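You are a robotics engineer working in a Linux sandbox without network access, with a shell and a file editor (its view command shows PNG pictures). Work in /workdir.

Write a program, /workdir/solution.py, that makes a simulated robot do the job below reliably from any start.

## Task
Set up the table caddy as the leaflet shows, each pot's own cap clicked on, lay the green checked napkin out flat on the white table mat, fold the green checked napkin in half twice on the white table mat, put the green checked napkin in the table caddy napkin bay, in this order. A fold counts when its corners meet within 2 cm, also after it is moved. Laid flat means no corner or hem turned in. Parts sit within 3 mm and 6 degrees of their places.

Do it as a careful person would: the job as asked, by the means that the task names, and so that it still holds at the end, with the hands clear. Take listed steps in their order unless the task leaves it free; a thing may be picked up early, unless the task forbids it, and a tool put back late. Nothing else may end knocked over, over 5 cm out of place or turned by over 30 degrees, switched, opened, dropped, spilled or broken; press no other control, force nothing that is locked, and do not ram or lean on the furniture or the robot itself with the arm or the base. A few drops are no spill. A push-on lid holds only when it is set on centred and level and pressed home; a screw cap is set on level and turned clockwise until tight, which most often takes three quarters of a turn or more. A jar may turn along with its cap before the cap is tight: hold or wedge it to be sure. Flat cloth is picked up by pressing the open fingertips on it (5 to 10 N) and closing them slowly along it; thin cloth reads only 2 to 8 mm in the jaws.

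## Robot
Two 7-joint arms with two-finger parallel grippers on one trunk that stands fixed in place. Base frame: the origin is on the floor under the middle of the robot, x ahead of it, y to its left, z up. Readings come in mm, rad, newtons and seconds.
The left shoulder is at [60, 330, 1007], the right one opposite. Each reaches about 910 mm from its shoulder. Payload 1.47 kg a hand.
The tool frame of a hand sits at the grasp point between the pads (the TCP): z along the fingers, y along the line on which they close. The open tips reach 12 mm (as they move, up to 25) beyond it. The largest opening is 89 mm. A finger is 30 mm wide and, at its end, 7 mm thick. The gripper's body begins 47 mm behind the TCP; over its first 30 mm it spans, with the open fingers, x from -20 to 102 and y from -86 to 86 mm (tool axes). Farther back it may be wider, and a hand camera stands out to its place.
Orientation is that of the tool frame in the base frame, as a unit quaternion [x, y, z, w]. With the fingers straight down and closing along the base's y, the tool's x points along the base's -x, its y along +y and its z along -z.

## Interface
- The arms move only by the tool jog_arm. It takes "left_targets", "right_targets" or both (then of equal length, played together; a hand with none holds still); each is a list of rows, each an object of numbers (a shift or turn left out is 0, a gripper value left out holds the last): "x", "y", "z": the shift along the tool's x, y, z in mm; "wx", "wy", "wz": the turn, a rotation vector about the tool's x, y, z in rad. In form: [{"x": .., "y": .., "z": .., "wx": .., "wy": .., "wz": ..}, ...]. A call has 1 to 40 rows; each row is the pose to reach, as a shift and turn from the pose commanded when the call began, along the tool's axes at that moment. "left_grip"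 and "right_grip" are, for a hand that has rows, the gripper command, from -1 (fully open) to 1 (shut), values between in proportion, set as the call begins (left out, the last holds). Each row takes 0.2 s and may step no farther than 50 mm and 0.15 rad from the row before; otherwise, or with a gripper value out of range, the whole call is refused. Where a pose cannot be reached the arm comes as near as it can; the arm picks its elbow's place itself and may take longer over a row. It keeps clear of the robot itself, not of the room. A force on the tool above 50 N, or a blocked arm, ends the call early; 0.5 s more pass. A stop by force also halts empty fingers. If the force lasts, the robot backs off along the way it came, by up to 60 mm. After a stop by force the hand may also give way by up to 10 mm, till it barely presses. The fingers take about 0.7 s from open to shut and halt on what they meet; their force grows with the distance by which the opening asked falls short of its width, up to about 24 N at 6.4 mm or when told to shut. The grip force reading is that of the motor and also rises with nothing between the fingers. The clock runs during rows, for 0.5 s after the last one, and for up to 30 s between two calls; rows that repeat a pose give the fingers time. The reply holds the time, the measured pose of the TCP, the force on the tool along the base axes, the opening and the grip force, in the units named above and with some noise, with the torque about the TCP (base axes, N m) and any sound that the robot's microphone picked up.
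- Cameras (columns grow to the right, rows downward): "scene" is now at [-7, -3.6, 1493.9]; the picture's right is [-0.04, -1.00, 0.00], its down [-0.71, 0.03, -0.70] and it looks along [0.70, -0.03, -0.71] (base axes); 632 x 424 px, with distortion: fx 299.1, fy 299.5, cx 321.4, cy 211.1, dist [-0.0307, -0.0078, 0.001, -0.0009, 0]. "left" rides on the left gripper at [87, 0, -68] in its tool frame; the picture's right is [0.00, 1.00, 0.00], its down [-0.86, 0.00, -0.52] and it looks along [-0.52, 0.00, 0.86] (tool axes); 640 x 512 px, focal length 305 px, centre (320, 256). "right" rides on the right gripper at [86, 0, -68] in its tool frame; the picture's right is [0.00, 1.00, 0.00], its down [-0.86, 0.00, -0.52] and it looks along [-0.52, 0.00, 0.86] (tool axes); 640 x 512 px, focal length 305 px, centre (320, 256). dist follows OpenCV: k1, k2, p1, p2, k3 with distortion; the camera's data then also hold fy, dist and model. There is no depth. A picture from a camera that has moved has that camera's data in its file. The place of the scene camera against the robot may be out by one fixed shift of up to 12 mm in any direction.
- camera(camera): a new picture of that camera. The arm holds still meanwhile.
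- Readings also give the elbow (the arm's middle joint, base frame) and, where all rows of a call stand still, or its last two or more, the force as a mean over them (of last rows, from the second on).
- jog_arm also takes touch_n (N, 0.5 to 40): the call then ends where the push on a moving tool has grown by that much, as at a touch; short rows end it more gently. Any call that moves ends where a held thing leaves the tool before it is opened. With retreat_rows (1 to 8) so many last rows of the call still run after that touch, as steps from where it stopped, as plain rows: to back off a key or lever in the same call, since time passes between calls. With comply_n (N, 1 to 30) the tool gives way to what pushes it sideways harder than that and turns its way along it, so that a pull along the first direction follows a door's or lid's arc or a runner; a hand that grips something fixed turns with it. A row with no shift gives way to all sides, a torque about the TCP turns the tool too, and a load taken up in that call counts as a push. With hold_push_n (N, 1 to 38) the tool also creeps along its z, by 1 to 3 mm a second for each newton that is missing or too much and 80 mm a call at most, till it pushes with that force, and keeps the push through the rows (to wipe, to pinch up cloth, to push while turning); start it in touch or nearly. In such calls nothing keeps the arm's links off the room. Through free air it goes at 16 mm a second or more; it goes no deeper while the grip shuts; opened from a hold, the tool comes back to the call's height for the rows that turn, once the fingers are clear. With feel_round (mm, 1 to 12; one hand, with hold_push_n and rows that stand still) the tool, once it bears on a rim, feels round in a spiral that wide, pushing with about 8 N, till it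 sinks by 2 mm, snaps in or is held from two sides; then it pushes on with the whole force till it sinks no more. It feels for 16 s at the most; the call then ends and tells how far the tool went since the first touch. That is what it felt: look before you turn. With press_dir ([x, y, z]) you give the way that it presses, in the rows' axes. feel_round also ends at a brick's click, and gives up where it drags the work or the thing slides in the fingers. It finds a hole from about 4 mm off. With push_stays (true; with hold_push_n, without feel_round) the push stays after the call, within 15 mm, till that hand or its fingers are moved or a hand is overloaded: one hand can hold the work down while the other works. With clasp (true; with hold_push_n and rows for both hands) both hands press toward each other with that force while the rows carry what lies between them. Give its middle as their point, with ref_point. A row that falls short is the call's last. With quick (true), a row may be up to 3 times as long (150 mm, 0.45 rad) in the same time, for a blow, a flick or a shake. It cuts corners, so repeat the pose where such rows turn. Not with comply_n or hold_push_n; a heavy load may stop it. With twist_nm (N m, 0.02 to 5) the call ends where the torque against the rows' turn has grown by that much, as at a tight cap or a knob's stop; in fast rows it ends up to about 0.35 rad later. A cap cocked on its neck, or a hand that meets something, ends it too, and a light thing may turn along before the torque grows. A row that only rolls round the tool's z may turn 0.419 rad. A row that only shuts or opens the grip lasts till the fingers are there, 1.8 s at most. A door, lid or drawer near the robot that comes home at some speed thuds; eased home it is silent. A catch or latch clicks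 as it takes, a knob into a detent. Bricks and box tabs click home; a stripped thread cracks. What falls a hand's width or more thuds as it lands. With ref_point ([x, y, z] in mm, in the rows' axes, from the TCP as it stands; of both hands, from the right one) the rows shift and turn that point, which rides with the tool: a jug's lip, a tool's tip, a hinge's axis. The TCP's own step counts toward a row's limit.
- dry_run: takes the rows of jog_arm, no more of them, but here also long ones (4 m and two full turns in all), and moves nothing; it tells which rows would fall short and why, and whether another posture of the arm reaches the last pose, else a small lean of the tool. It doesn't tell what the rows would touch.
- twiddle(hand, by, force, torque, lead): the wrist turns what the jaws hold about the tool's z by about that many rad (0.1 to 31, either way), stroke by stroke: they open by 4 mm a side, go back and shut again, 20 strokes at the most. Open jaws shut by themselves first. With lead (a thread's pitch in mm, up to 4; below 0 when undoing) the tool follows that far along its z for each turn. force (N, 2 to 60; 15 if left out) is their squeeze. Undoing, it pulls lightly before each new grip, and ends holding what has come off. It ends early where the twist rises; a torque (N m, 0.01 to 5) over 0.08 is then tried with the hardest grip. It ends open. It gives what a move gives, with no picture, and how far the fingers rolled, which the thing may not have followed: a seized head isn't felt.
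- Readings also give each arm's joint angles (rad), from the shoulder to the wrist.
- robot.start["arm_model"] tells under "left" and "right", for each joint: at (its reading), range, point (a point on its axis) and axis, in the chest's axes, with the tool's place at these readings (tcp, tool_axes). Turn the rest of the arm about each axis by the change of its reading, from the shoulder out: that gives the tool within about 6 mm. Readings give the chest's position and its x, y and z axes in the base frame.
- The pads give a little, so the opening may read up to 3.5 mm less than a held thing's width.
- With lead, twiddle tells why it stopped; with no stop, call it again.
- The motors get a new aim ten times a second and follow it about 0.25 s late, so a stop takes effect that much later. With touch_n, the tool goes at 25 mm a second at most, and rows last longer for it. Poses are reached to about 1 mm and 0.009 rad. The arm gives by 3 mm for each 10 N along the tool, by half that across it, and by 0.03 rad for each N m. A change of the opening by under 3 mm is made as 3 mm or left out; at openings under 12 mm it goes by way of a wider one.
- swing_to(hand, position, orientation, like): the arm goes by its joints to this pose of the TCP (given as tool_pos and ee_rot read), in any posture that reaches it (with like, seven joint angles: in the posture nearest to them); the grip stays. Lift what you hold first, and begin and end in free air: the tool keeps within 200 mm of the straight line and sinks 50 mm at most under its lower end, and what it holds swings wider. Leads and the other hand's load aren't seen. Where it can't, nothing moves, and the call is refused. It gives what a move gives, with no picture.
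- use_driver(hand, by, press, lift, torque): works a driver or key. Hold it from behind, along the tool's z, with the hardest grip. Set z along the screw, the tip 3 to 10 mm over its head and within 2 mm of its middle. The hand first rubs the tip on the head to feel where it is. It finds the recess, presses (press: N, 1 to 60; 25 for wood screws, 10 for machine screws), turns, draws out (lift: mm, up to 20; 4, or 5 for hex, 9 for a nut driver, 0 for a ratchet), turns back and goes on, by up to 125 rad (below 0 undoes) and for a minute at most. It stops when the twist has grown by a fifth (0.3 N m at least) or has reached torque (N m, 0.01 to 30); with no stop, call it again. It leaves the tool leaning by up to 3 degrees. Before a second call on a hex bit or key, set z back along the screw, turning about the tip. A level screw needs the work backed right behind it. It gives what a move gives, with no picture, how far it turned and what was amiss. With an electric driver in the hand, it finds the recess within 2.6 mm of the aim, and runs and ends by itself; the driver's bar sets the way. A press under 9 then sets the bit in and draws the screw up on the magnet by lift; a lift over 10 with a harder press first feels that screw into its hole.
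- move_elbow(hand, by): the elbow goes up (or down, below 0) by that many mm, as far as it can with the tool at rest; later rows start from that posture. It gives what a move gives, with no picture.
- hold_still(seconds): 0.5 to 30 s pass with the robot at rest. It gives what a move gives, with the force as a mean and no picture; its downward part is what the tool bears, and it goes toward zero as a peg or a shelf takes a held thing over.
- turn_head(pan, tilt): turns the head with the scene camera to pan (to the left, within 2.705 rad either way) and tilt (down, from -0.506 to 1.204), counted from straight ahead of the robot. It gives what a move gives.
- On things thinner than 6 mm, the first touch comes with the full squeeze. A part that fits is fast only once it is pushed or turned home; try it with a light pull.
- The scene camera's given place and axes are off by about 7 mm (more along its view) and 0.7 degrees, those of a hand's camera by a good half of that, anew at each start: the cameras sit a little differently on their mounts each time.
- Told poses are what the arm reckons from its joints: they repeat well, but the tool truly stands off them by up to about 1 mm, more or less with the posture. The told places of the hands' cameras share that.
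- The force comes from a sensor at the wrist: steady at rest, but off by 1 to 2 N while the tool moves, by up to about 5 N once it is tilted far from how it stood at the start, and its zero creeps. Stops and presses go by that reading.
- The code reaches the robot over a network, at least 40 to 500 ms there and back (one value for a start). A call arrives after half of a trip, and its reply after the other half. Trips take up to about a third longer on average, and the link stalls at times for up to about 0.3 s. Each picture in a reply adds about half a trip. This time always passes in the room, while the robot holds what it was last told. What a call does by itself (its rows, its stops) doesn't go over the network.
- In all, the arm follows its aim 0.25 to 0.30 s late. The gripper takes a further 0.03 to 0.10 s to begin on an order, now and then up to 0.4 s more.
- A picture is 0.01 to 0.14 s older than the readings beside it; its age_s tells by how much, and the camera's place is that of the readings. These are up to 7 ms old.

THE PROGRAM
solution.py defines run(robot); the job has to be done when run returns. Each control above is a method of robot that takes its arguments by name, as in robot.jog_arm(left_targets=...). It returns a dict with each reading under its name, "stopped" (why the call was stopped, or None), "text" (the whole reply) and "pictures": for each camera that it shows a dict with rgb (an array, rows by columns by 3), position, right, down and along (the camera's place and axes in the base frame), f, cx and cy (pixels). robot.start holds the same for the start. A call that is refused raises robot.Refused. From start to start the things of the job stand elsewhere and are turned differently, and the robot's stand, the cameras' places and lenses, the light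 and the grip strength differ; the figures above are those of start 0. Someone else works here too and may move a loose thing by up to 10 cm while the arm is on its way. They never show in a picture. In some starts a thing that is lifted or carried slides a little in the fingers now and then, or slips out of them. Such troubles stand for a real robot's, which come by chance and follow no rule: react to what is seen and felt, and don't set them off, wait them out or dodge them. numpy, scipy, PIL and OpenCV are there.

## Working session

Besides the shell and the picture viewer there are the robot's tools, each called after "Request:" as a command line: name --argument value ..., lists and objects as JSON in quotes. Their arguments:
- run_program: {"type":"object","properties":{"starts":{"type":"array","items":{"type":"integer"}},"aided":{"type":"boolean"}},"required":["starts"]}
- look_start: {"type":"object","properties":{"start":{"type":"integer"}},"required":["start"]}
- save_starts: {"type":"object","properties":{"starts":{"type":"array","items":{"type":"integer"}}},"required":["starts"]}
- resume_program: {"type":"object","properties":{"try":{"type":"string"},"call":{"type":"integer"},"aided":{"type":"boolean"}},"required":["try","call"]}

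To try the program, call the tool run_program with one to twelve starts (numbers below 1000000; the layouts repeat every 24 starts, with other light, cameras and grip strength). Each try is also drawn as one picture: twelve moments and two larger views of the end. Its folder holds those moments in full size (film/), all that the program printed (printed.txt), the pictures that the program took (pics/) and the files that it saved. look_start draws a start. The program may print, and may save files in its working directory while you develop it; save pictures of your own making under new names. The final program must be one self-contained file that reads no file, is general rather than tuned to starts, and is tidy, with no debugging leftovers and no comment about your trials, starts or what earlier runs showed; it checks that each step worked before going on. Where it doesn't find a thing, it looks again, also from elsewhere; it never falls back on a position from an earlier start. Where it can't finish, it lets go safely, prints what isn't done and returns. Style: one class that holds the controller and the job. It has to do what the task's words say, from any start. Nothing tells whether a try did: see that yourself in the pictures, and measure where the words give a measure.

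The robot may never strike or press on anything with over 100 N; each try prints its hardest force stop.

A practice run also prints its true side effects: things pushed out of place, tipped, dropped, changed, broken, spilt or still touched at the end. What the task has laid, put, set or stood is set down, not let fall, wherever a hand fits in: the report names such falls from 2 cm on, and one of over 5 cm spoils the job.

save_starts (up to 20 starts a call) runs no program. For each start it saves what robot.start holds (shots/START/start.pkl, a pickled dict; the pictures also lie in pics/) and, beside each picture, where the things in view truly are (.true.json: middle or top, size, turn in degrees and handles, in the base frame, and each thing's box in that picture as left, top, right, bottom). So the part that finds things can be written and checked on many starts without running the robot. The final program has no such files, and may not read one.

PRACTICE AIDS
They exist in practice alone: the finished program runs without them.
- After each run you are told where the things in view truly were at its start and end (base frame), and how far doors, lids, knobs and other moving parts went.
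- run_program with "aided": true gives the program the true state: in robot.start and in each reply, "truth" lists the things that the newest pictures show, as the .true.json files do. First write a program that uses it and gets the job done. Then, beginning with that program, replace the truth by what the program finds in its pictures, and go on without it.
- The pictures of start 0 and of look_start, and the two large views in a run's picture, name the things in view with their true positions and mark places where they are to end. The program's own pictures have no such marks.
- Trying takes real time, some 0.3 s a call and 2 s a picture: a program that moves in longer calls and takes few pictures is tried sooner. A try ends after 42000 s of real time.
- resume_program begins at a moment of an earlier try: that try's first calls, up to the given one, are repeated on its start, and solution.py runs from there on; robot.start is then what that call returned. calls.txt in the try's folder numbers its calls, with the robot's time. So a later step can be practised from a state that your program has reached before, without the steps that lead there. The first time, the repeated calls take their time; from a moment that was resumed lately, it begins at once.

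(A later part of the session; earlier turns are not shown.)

```bash
cd /workdir && for r in 28 29 31 32; do echo RUN $r; python3 tools/story.py $r | cut -c1-330; done; python3 tools/multi.py 32_79 6 0.55 480,900,-150,450 kite
```

```text
RUN 28
12 [EMPTY #50 grip] 
   ROUND k406 s313 laid30=84 flat31=325 fold132=7 fold235=7 end38=11 DONE 
   ROUND k256 k243 k388 s293 laid49=87 flat50=328 fold151=8 fold254=11 end57=10 DONE
13 [SLIP #26 carry] [SLIP #53 carry] 
   ROUND k404 s306 laid34=84 flat35=326 fold136=8 fold239=8 end42=12 DONE 
   ROUND k247 k293 k394 [EMPTY #303 pinch] k406 [REACH #320] k405 k342 s305 laid58=64 [SHAPE #363] k423 s293 laid62=86 [SHAPE #401] k365 s302 laid67=79 flat68=297 [SHAPE #450]
14 
   ROUND k414 s305 laid27=84 flat28=325 fold129=4 fold232=9 end35=58 [MEET #207] k412 s303 laid44=86 flat45=324 fold146=13 [MEET #286] [EMPTY #297 pinch] k294 k270 k287 k336 s262 [NEIGH #369] k350 s262 [NEIGH #393] k348 k339 [EMPTY #430 stretch] 
   ROUND k286 k347 s269 [NEIGH #482] k356 [EMPTY #504 pinch] k338 k362 s325 laid68=73 [SHAPE #547] k378 s270 laid73=74 [REACH #587] k385 s291 laid78=63 [SHAPE #627]
15 
   ROUND k397 s307 laid28=83 flat29=322 fold130=9 fold233=16 [MEET #194] k172 [EMPTY #218 pinch] k307 k378 [BLOCK #254 carry_cloth] k383 s288 laid41=78 [SHAPE #284] k382 s260 [NEIGH #319] k377 [REACH #324] k375 k298 k273 k345 [BLOCK #379 carry_cloth] k371 s282 laid53=80 [SHAPE #409] 
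   ROUND k341 s301 laid58=80 [SHAPE #449] k392 [REACH #463] k397 [REACH #469] k404 k329 s259 [NEIGH #507] k291 k314 k391 [REACH #539] [NOOPEN #543] k377 s279 laid71=67 [SHAPE #586]
16 [EMPTY #50 grip] 
   ROUND k316 k296 [SLIP #147 trail] k383 s265 [NEIGH #185] k313 k297 k362 [REACH #216] k337 s251 [NEIGH #241] k305 k379 s300 laid41=85 flat42=285 [SHAPE #292] s296 laid45=83 flat46=289 [SHAPE #323] s297 laid49=83 flat50=288 [SHAPE #354] 
   ROUND k392 s305 laid54=82 [SHAPE #392] k375 s309 laid59=85 flat60=286 [SHAPE #441] s291 laid63=80 [SHAPE #463]
17 
   ROUND k401 [BLOCK #129 carry_cloth] k411 s305 laid29=82 flat30=303 [SHAPE #168] s301 laid33=86 flat34=325 fold135=8 fold238=11 end41=15 [MEET #259] k223 k350 s288 laid51=71 [SHAPE #330] k338 s282 laid55=80 [REACH #368] 
   ROUND k425 s315 laid59=88 flat60=298 [SHAPE #415] s297 laid63=87 flat64=298 [SHAPE #446] s296 laid67=87 flat68=299 [SHAPE #477]
18 
   ROUND k380 s294 laid26=78 [SHAPE #130] k403 s299 laid30=84 flat31=309 fold132=36 fold235=23 [MEET #219] k278 k395 s294 laid40=84 flat41=315 fold142=27 [MEET #292] k315 k276 k281 k283 k329 [REACH #358] k302 k300 [NOOPEN #381] 
   ROUND k318 k305 k284 k286 k266 k313 k286 [NOOPEN #477] k389 s272 laid62=71 [SHAPE #514] k347 s309 laid66=85 flat67=301 [SHAPE #561]
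19 
   ROUND k398 [BLOCK #123 carry_cloth] k409 s308 laid28=84 flat29=327 fold130=9 fold233=10 end36=18 DONE 
   ROUND k247 k325 [BLOCK #276 carry_cloth] k300 k283 k370 s282 laid49=83 flat50=291 [SHAPE #341] s295 laid53=89 flat54=294 [SHAPE #372] s309 laid57=83 [SHAPE #394]
20 
   ROUND k374 s304 laid26=84 flat27=325 fold128=6 fold231=12 end34=167 [SHAPE #201] k256 k296 k239 [SLIP #273 trail] k270 k295 k317 k320 k337 s288 laid51=80 flat52=305 [SHAPE #372] s301 laid55=85 flat56=309 [SHAPE #403] 
   ROUND s302 laid60=88 flat61=310 [SHAPE #436] k325 [REACH #452] k312 k327 s311 laid68=76 [SHAPE #495] k376 s300 laid73=84 flat74=324 [SHAPE #544]
21 
   ROUND k396 s306 laid26=85 flat27=326 fold128=8 fold231=13 end34=23 [MEET #200] k213 k334 s283 laid44=76 [SHAPE #270] k311 k320 k393 s295 laid50=81 [SHAPE #335] k395 s304 laid55=84 [SHAPE #375] 
   ROUND k434 s306 laid60=86 flat61=321 fold162=30 [MEET #437] k319 k289 k286 k252 k332 [NO2ND #516] k304 k340 s299 laid73=76 [SHAPE #560] k426 s304 laid77=85 flat78=301 [SHAPE #607]
22 
   ROUND k394 s304 laid26=85 flat27=327 fold128=9 fold231=9 end34=11 DONE 
   ROUND k237 k404 s298 laid44=76 [SHAPE #267] k369 s266 [NEIGH #302] k370 s267 [NEIGH #326] k373 k222 k286 k294 k290 [NOOPEN #389] k280 k279 k277 k291 k306 k338 s272 laid64=72 [SHAPE #491]
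23 
   ROUND k314 k292 k393 [EMPTY #148 stretch] k243 k294 k292 k279 k332 s271 laid35=71 flat36=198 [SHAPE #253] k314 k347 s290 laid41=21 [LOST #312] [LOST #324] 
   ROUND [LOST #336] [LOST #348] [LOST #360]
RUN 29
48 k393 s309 laid08=85 flat09=325 fold110=8
49 k396 s304 laid08=85 flat09=325 fold110=8
50 k409 s305 laid08=86 flat09=329 fold110=10
51 k378 s303 laid08=84 flat09=325 fold110=9 fold213=14 fold223=11 fold231=11 end40=14 DONE
52 k399 s306 laid08=85 flat09=309 [SHAPE #55] s287 laid11=87 flat12=287 [SHAPE #84]
53 k387 s302 laid08=84 flat09=324 fold110=9
54 k413 s303 laid08=86 flat09=309 [SHAPE #55] s290 laid11=86 flat12=316 [SHAPE #84]
55 k396 s307 laid08=84 flat09=326 fold110=10 fold213=19 fold223=13 fold231=13 end40=8 DONE
56 k403 s304 laid08=85 flat09=324 fold110=10
57 k385 s307 laid08=85 flat09=322 fold110=8
58 k401 [EMPTY #39 pinch] k402 s304 laid10=79 flat11=303 [SHAPE #78] s292 laid13=89 flat14=316 [SHAPE #107]
59 k400 s308 laid08=84 flat09=326 fold110=6 fold213=17 fold223=23 fold231=49
RUN 31
60 k403 s307 laid26=87 flat27=329 fold128=8 fold231=24 [MEET #182] fold232=24 fold234=59 DONE
61 k378 s302 laid26=85 flat27=328 fold128=6 fold231=7 end34=12 DONE
62 [SLIP #26 carry] [the red pot is not where it was seen #36 pick_part] [the red pot is not where it was seen #47 pick_part] [the red pot is not where it was seen #58 pick_part] [the red pot is not where it was seen #69 pick_part]
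63 k401 s305 laid26=86 flat27=327 fold128=9 DONE
64 k411 s304 laid26=85 flat27=326 fold128=9 fold231=14 end34=10 DONE
65 k411 s306 laid26=85 flat27=324 fold128=9 fold231=22 end34=44 DONE
66 k391 s309 laid27=86 flat28=327 fold129=8 fold232=8 end35=17 DONE
67 [SLIP #14 carry] [LOST #40] [LOST #66] [LOST #92] [LOST #118]
68 k393 s309 laid26=85 flat27=326 fold128=6 fold231=20 [MEET #182] fold232=20 fold234=25 end37=14 DONE
69 [SLIP #38 carry] [the green pot is not where it was seen #48 pick_part] [the green pot is not where it was seen #59 pick_part] [the green pot is not where it was seen #70 pick_part] [the green pot is not where it was seen #81 pick_part]
70 k389 s306 laid26=84 flat27=324 fold128=7 fold231=7 end34=9 DONE
71 k367 s308 laid27=82 flat28=321 fold129=3 fold232=12 end35=20 DONE
RUN 32
72 k420 s309 laid08=85 flat09=329 fold110=5 fold213=17 fold220=51 fold224=47 end30=162 DONE
73 k405 [SLIP #29 carry_cloth] k378 s308 laid09=85 flat10=313 [SHAPE #67] s291 laid12=90 flat13=314 [SHAPE #96]
74 k397 s307 laid08=85 flat09=329 fold110=7 fold213=11 fold220=72 fold225=86 end30=65 DONE
75 k409 s310 laid08=86 flat09=327 fold110=6 fold213=7 fold220=62 fold224=170
76 k347 s299 laid08=81 flat09=323 fold110=6 fold213=7 fold220=66 fold224=129
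77 k397 s305 laid08=84 flat09=325 fold110=7 fold213=9 fold220=58 fold224=45 end29=55 DONE
78 k387 s308 laid08=84 flat09=329 fold110=8 fold213=22 fold220=81 fold224=51 end29=36 DONE
79 k329 k331 k331 k331 k492 [EMPTY #59 pinch] k331 k329 k330 [NOOPEN #81] k301 k311 k334 k318 [SLIP #124 trail]
80 k400 s306 laid08=86 flat09=326 fold110=8 fold213=7 fold220=73 fold224=72 end29=62 DONE
81 k386 s305 laid08=85 flat09=328 fold110=6 fold213=15 fold220=41 fold224=58
82 k317 k374 s304 laid09=80 flat10=327 fold111=3 fold214=8 fold221=69 fold225=70
83 k394 s311 laid08=85 flat09=330 fold110=8 fold213=10 fold220=45 fold224=36 DONE
```

View /workdir/view/a.png

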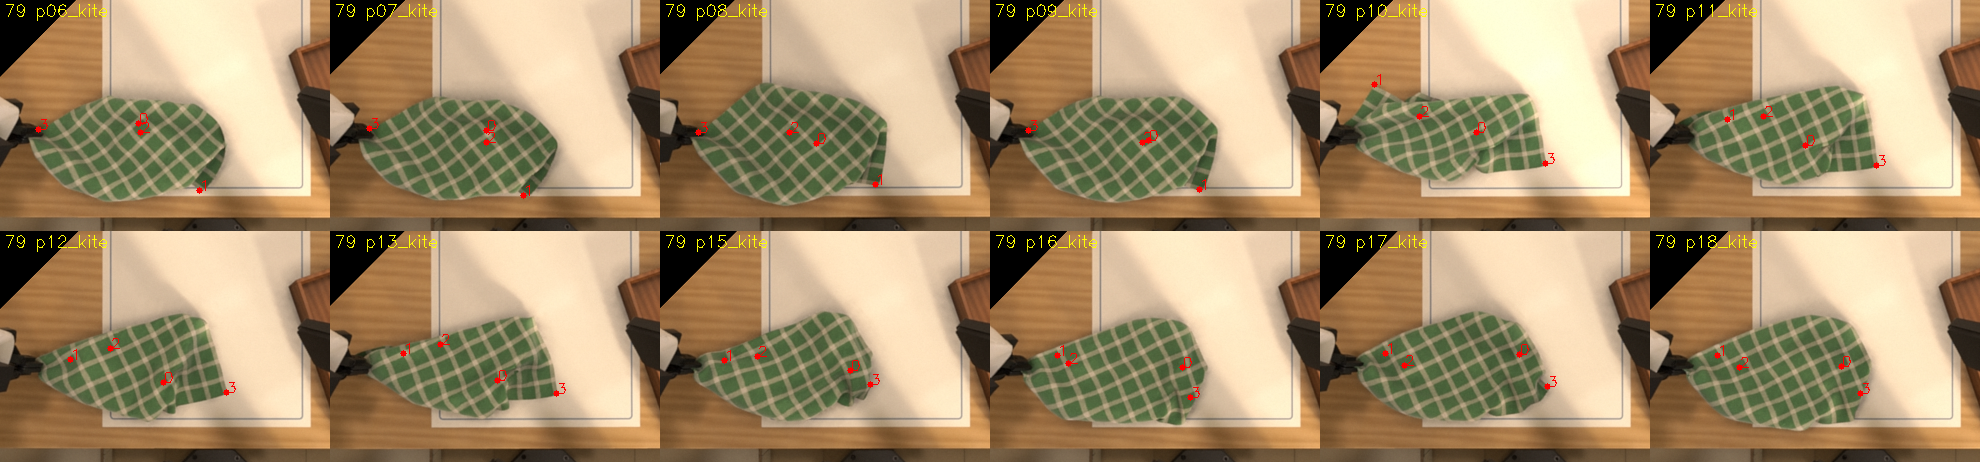

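```bash
cd /workdir && python3 tools/multi.py 29_52_54_58 4 1.1 500,930,-130,300 flat && cp view/a.png view/b.png && python3 tools/multi.py 28_13_16_17_18_19_20_21 6 0.75 500,930,-130,300 flat
```

```text
(no output)
```

View /workdir/view/b.png

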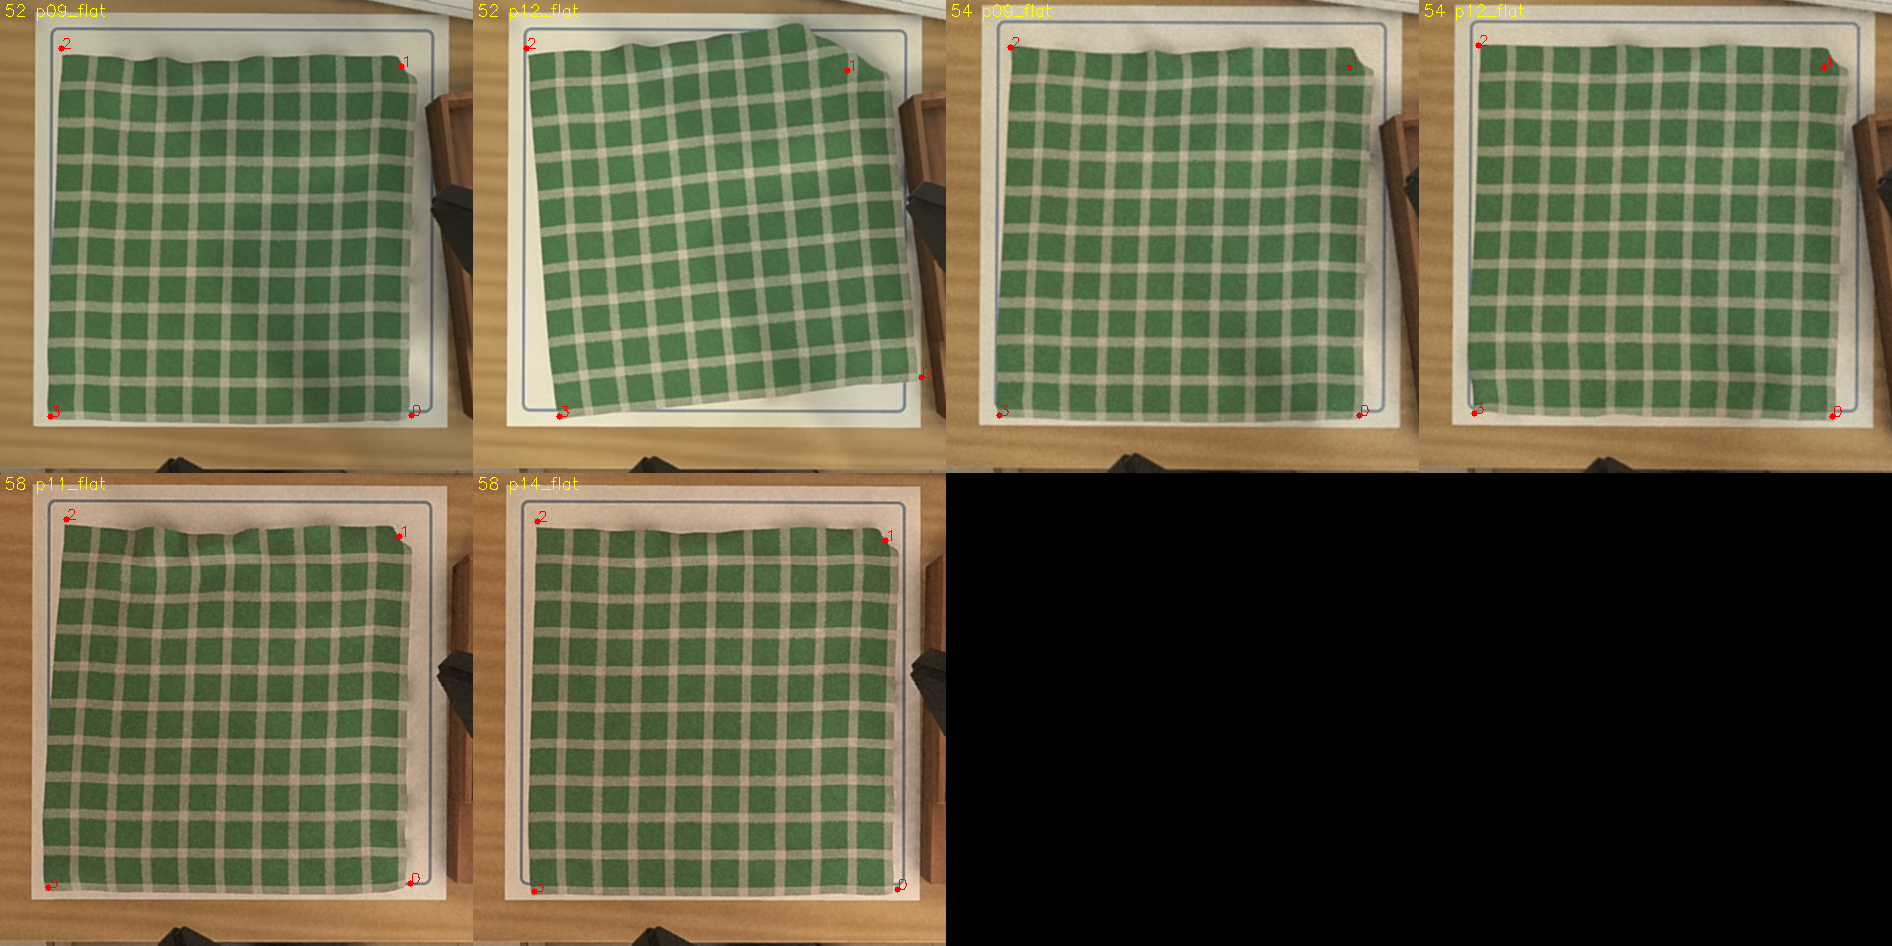

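View /workdir/view/a.png

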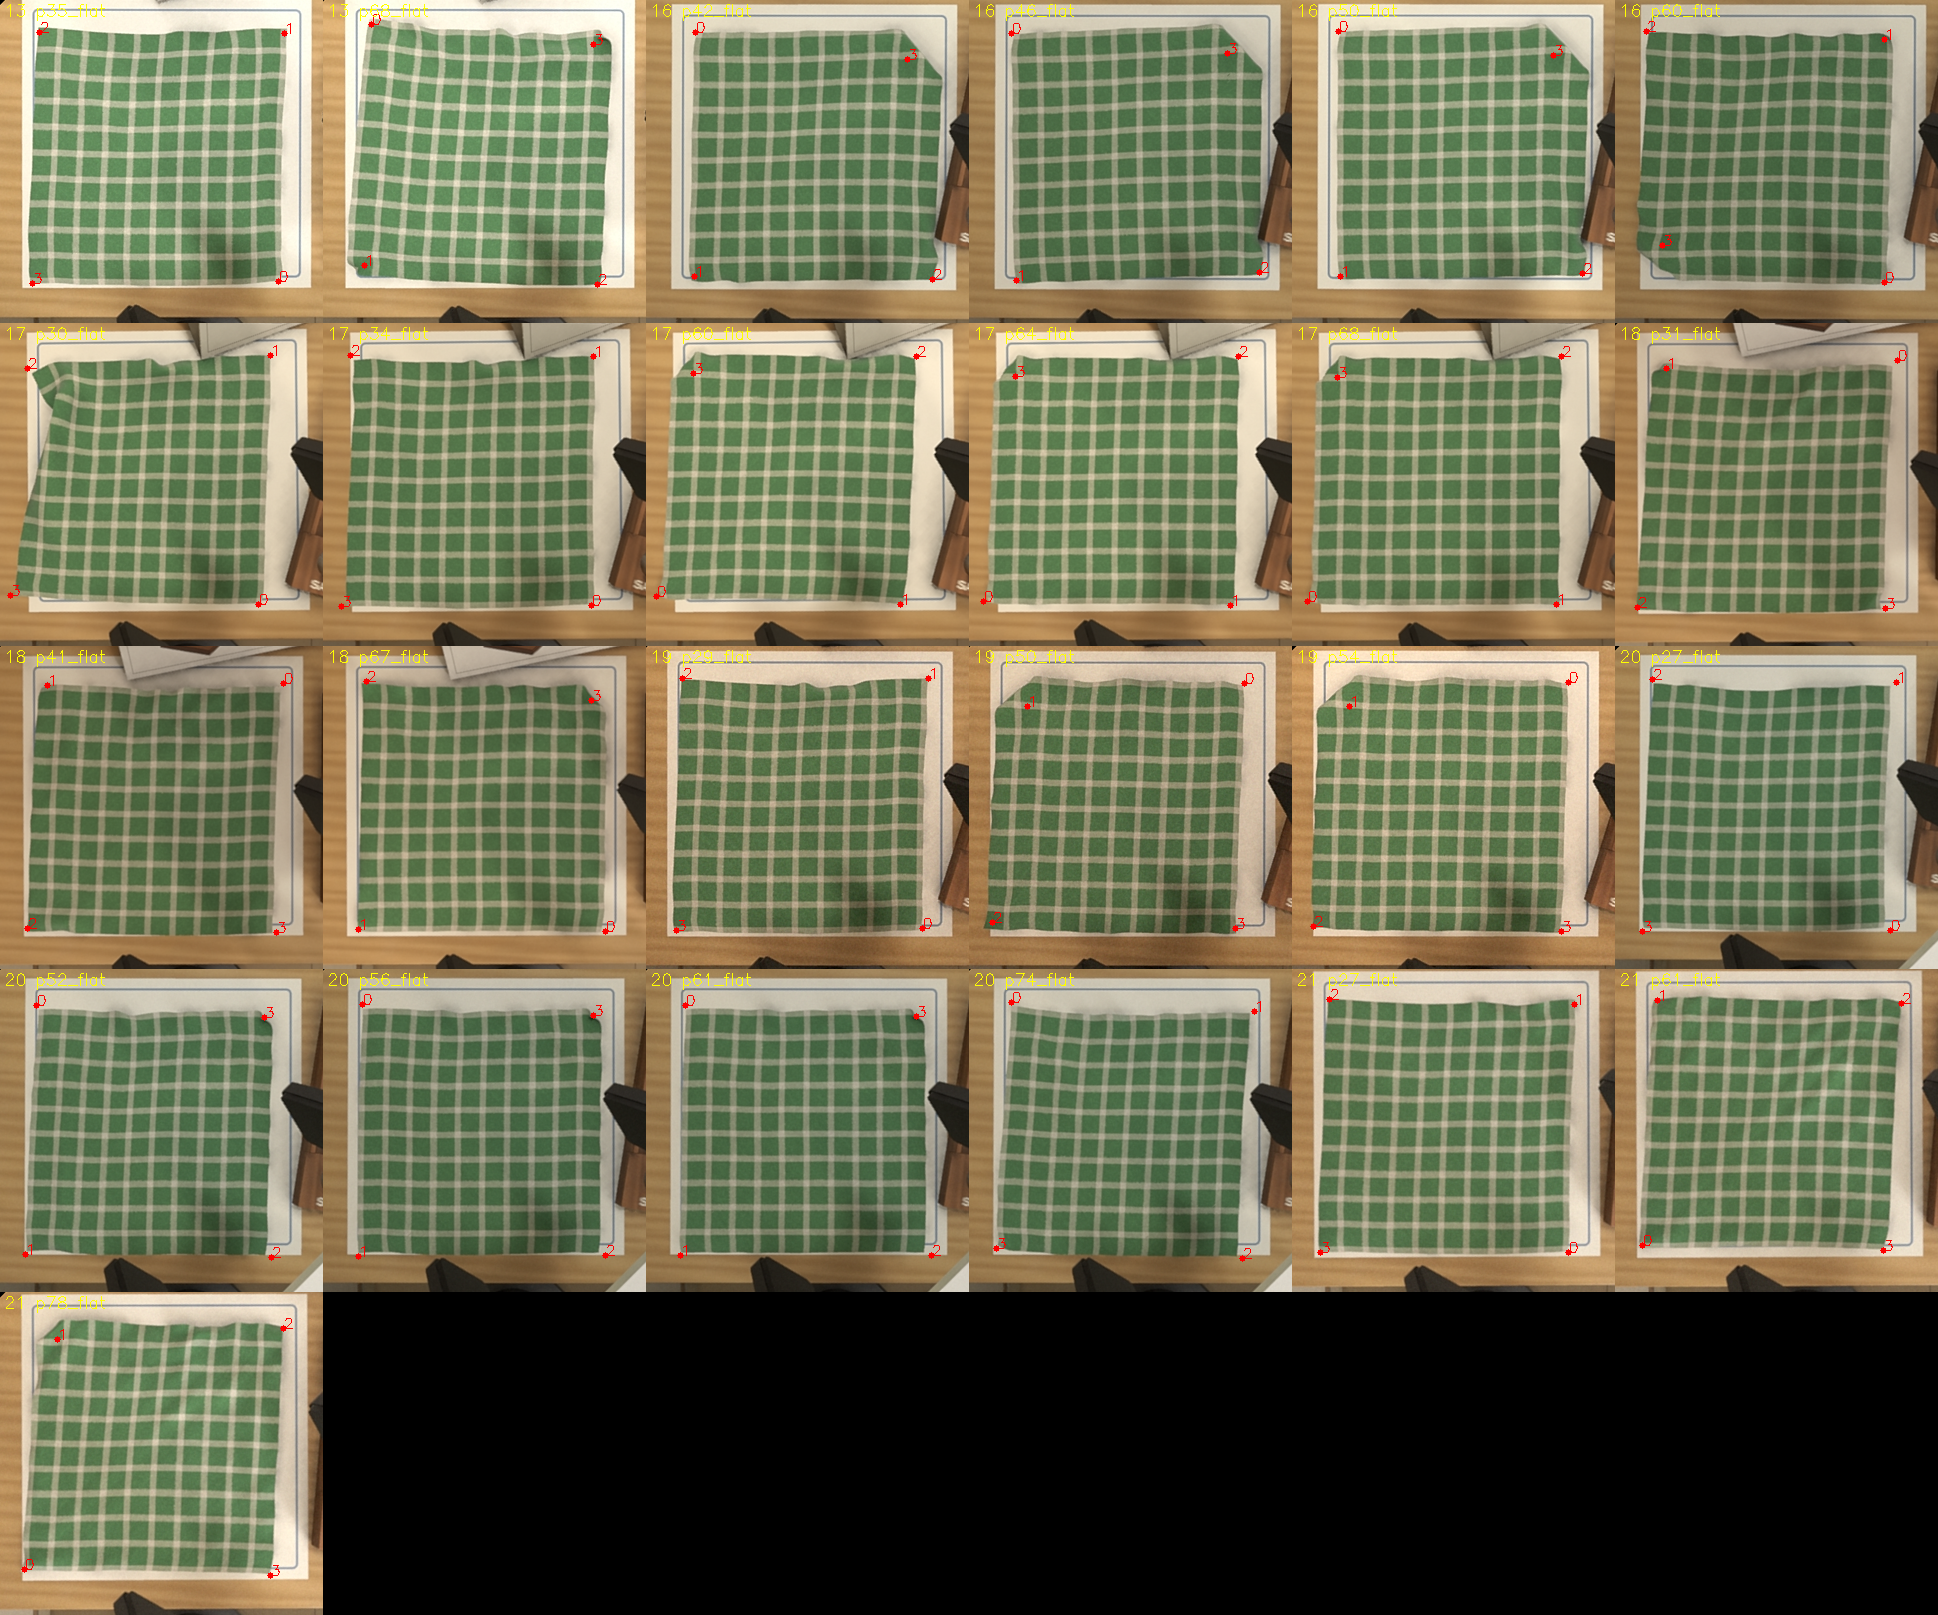

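```bash
cd /workdir && diff old/src29/g_napkin.py old/src31/g_napkin.py | head -60; python3 tools/multi.py 29_48_52_54_58 4 0.8 480,930,-150,400 'kite$' 'mid^' 'laid^'
```

```text
33,37c33
<         inward = toward(heading(along) + 90)
<         straight = 90
<         while straight < 200 and abs((self.walk(outline, tail, straight + 10) - self.walk(outline, tail, 50)) @ inward) < 12:
<             straight += 10
<         self.pinch({RIGHT: (self.walk(outline, tail, max(80, straight - 35)) + 15 * inward, heading(along))}, 50)
---
>         self.pinch({RIGHT: (self.walk(outline, tail, 88) + 15 * toward(heading(along) + 90), heading(along))}, 50)
98c94,95
<             return [self.abreast(self.edge + dx, self.lane() + 25, z, apart, (90, 90)) for dx, z in way]
---
>             return [self.abreast(self.edge + dx, self.lane() + np.interp(dx, (0, 300), (LAY_END, 25)), z, apart, (90, 90))
>                     for dx, z in way]
166,167c163,164
<             for hand, lean in ((LEFT, min(77 * share, 35)), (RIGHT, 30 + 10 * share)):
<                 paths[hand].append(self.standing(middle + SIDE[hand] * half * toward(yaw), yaw, lean * toward(yaw)))
---
>             for hand, lean in ((LEFT, min(77 * share, 35) * toward(yaw)), (RIGHT, (0, 25))):
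>                 paths[hand].append(self.standing(middle + SIDE[hand] * half * toward(yaw), yaw, lean))
169d165
<         self.move({h: [raised(q, 85) for q in path[-3::-3]] for h, path in paths.items()}, span=None)
227c223,229
<         self.check_fold(*self.inspect((self.edge + 200, y), HALF, HALF), TABLE + 5, HALF + 7, 15)
---
>         try:
>             self.check_fold(*self.inspect((self.edge + 200, y), HALF, HALF), TABLE + 5, HALF + 7, 15)
>         except RuntimeError as trouble:
>             print('Trouble:', trouble)
>             self.inspect((self.edge + 200, y), HALF, HALF)
>             self.settle_fold()
>             self.check_fold(*self.inspect((self.edge + 130, y), HALF, HALF), TABLE + 5, HALF + 10, 16)
```

View /workdir/view/a.png

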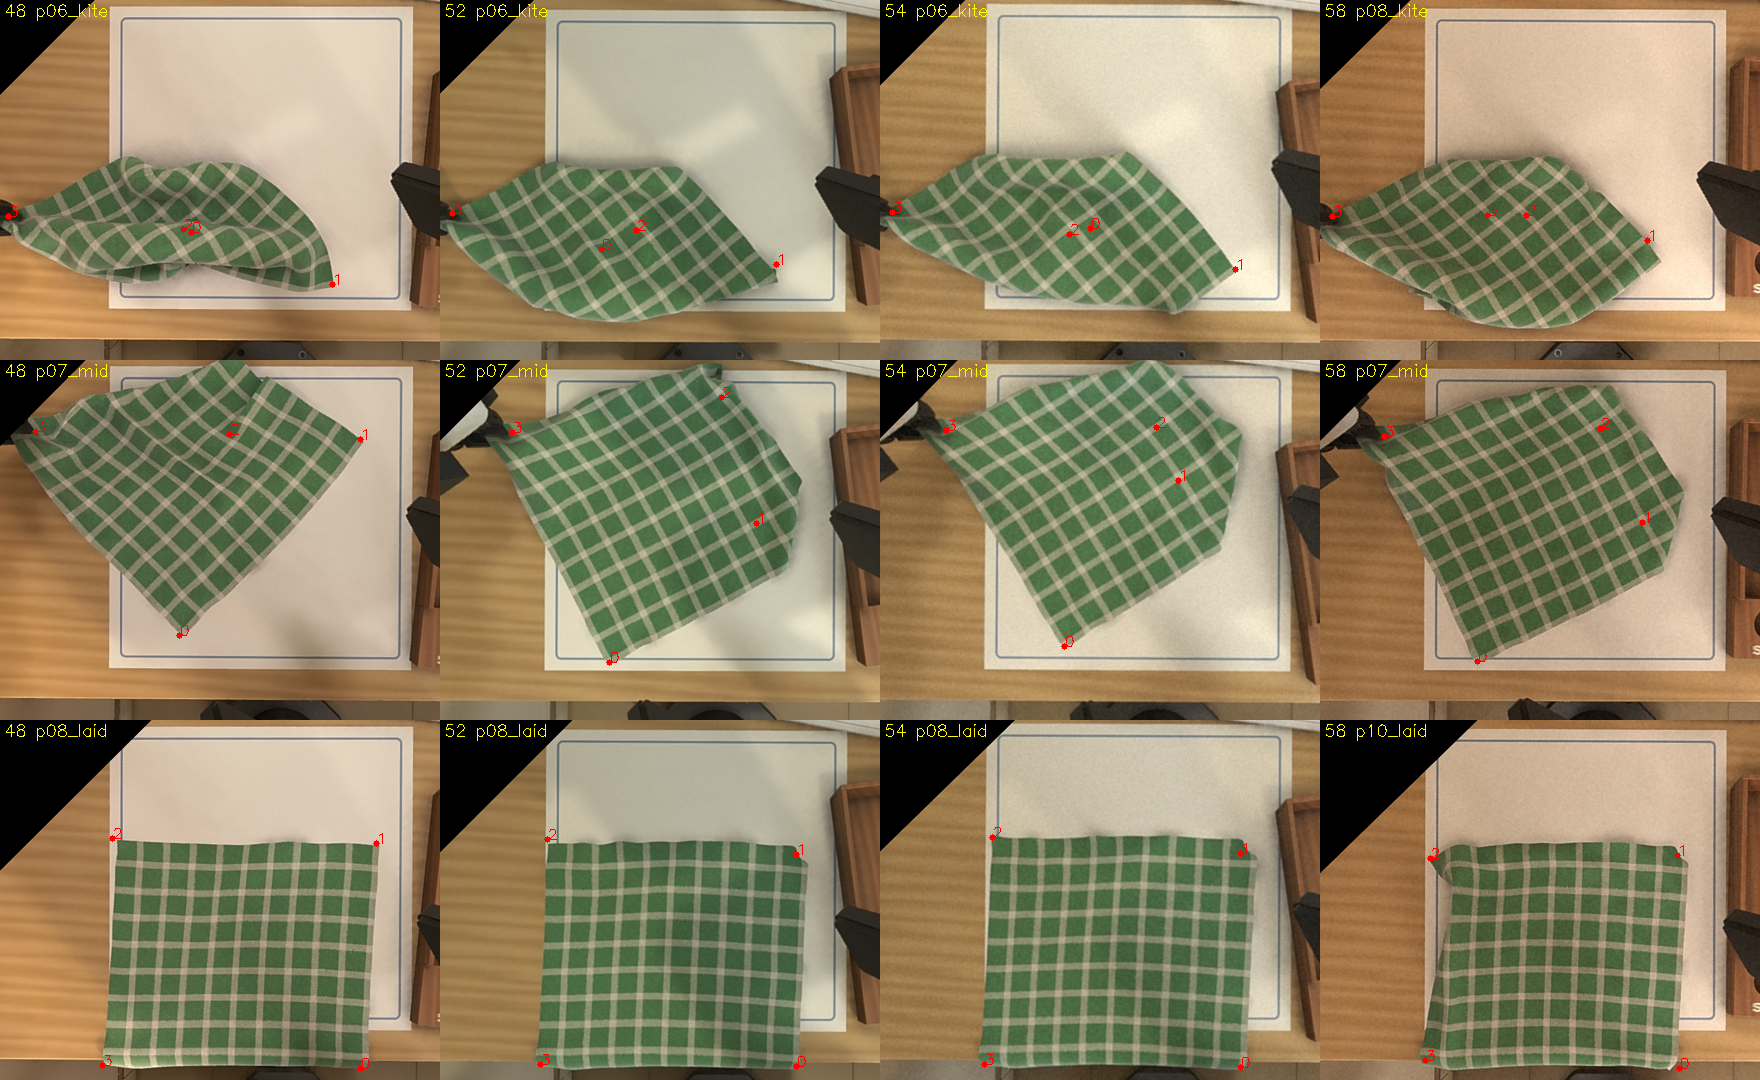

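```bash
cd /workdir; ls dev; cat tools/tab.py; cat tools/skew.py
```

```text
base.py
c1.py
c2.py
c3.py
c4.py
c5.py
c6.py
c7.py
c8.py
core.py
e1.py
e10.py
e11.py
e2.py
e3.py
e4.py
e5.py
e6.py
e7.py
e8.py
e9.py
fit.py
hook.py
k1.py
k2.py
k3.py
k4.py
p1.py
p2.py
p3.py
vis.py
which.py
import sys,glob,re,ast,numpy as np
rows=[]
for run in sys.argv[1:]:
  for d in sorted(glob.glob(f'/workdir/runs/{int(run):03d}_*'),key=lambda d:int(re.findall(r'\d+',d)[-1])):
    K={}; H=[]; W=[]; C=None
    for l in open(d+'/log.txt'):
        m=re.match(r'\s+napkin (\S+) (\[\[.*\]\]) (\S+) (\S+)',l)
        if m and m[1] not in K: K[m[1]]=np.array(ast.literal_eval(m[2])); K[m[1]+'z']=float(m[4])
        if 'CORNERS' in l and 'edge2' in K and C is None: C=np.array([int(float(v)) for v in re.findall(r'-?[\d.]+',l)][:8]).reshape(2,2,2)
        if 'edge2' in K and 'fold2' not in K:
            m=re.match(r'#\d+ t=\d+ (shift<scoop|move<fold_again|move<fold)\S* l(\[.*?\]) w=(\S+).* r(\[.*?\]) w=(\S+)',l)
            if m: H.append((m[1],ast.literal_eval(m[2]),float(m[3]),ast.literal_eval(m[4]),float(m[5])))
    if 'fold2' not in K or len(H)<2: continue
    A,B=K['edge2'],K['fold2']
    if abs(A[0,0]-A[1,0])>30: continue
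    g,r=H[0],H[1]
    rows.append((B[1,0]-B[2,0],f"{run}/{d.split('start')[-1]:>2} near c0 {A[0,0]:.0f},{A[0,2]:.0f} c1 {A[1,0]:.0f},{A[1,2]:.0f} far c2 {A[2,0]:.0f} c3 {A[3,0]:.0f} seen {C[1,0,0]},{C[1,1,0]} grip {g[3][0]} w {g[2]:4.1f},{g[4]:4.1f} rel {r[3][0]},{r[3][2]} lean {r[3][4]} w {r[2]},{r[4]} | c0-rel {B[0,0]-r[3][0]:.0f} c1-rel {B[1,0]-r[3][0]:.0f} | c0-c3 {B[0,0]-B[3,0]:3.0f} c1-c2 {B[1,0]-B[2,0]:3.0f} dy {B[0,1]-B[3,1]:3.0f} z{K['fold2z']:.0f}"))
for k,r in sorted(rows): print(r)
import sys,glob,re,ast,numpy as np
for run in sys.argv[1:]:
  for d in sorted(glob.glob(f'/workdir/runs/{int(run):03d}_*'),key=lambda d:int(re.findall(r'\d+',d)[-1])):
    K={}; hy=None
    for l in open(d+'/log.txt'):
        m=re.match(r'\s+napkin (\S+) (\[\[.*\]\]) (\S+) (\S+)',l)
        if m and m[1] not in K: K[m[1]]=np.array(ast.literal_eval(m[2]))
        m=re.match(r'#\d+ t=\d+ move<lay_toward_robot l\[\d+,(-?\d+).* r\[\d+,(-?\d+)',l)
        if m and hy is None: hy=(int(m[1])+int(m[2]))/2
    if 'fold1' not in K or 'laid' not in K or hy is None: continue
    L,F=K['laid'],K['flat']
    skew=np.degrees(np.arctan2(*(F[1]-F[0]+F[2]-F[3])[1::-1]))-(np.degrees(np.arctan2(*(F[3]-F[0]+F[2]-F[1])[1::-1]))-90)
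    print(f"{run}/{d.split('start')[-1]:>2} hands {hy:.0f} laid y", (L[:,1]-hy).round(), 'x',L[1:3,0], 'flat y',(F[:,1]-hy).round(),'x',F[:,0],f'skew {skew:.1f}')
```

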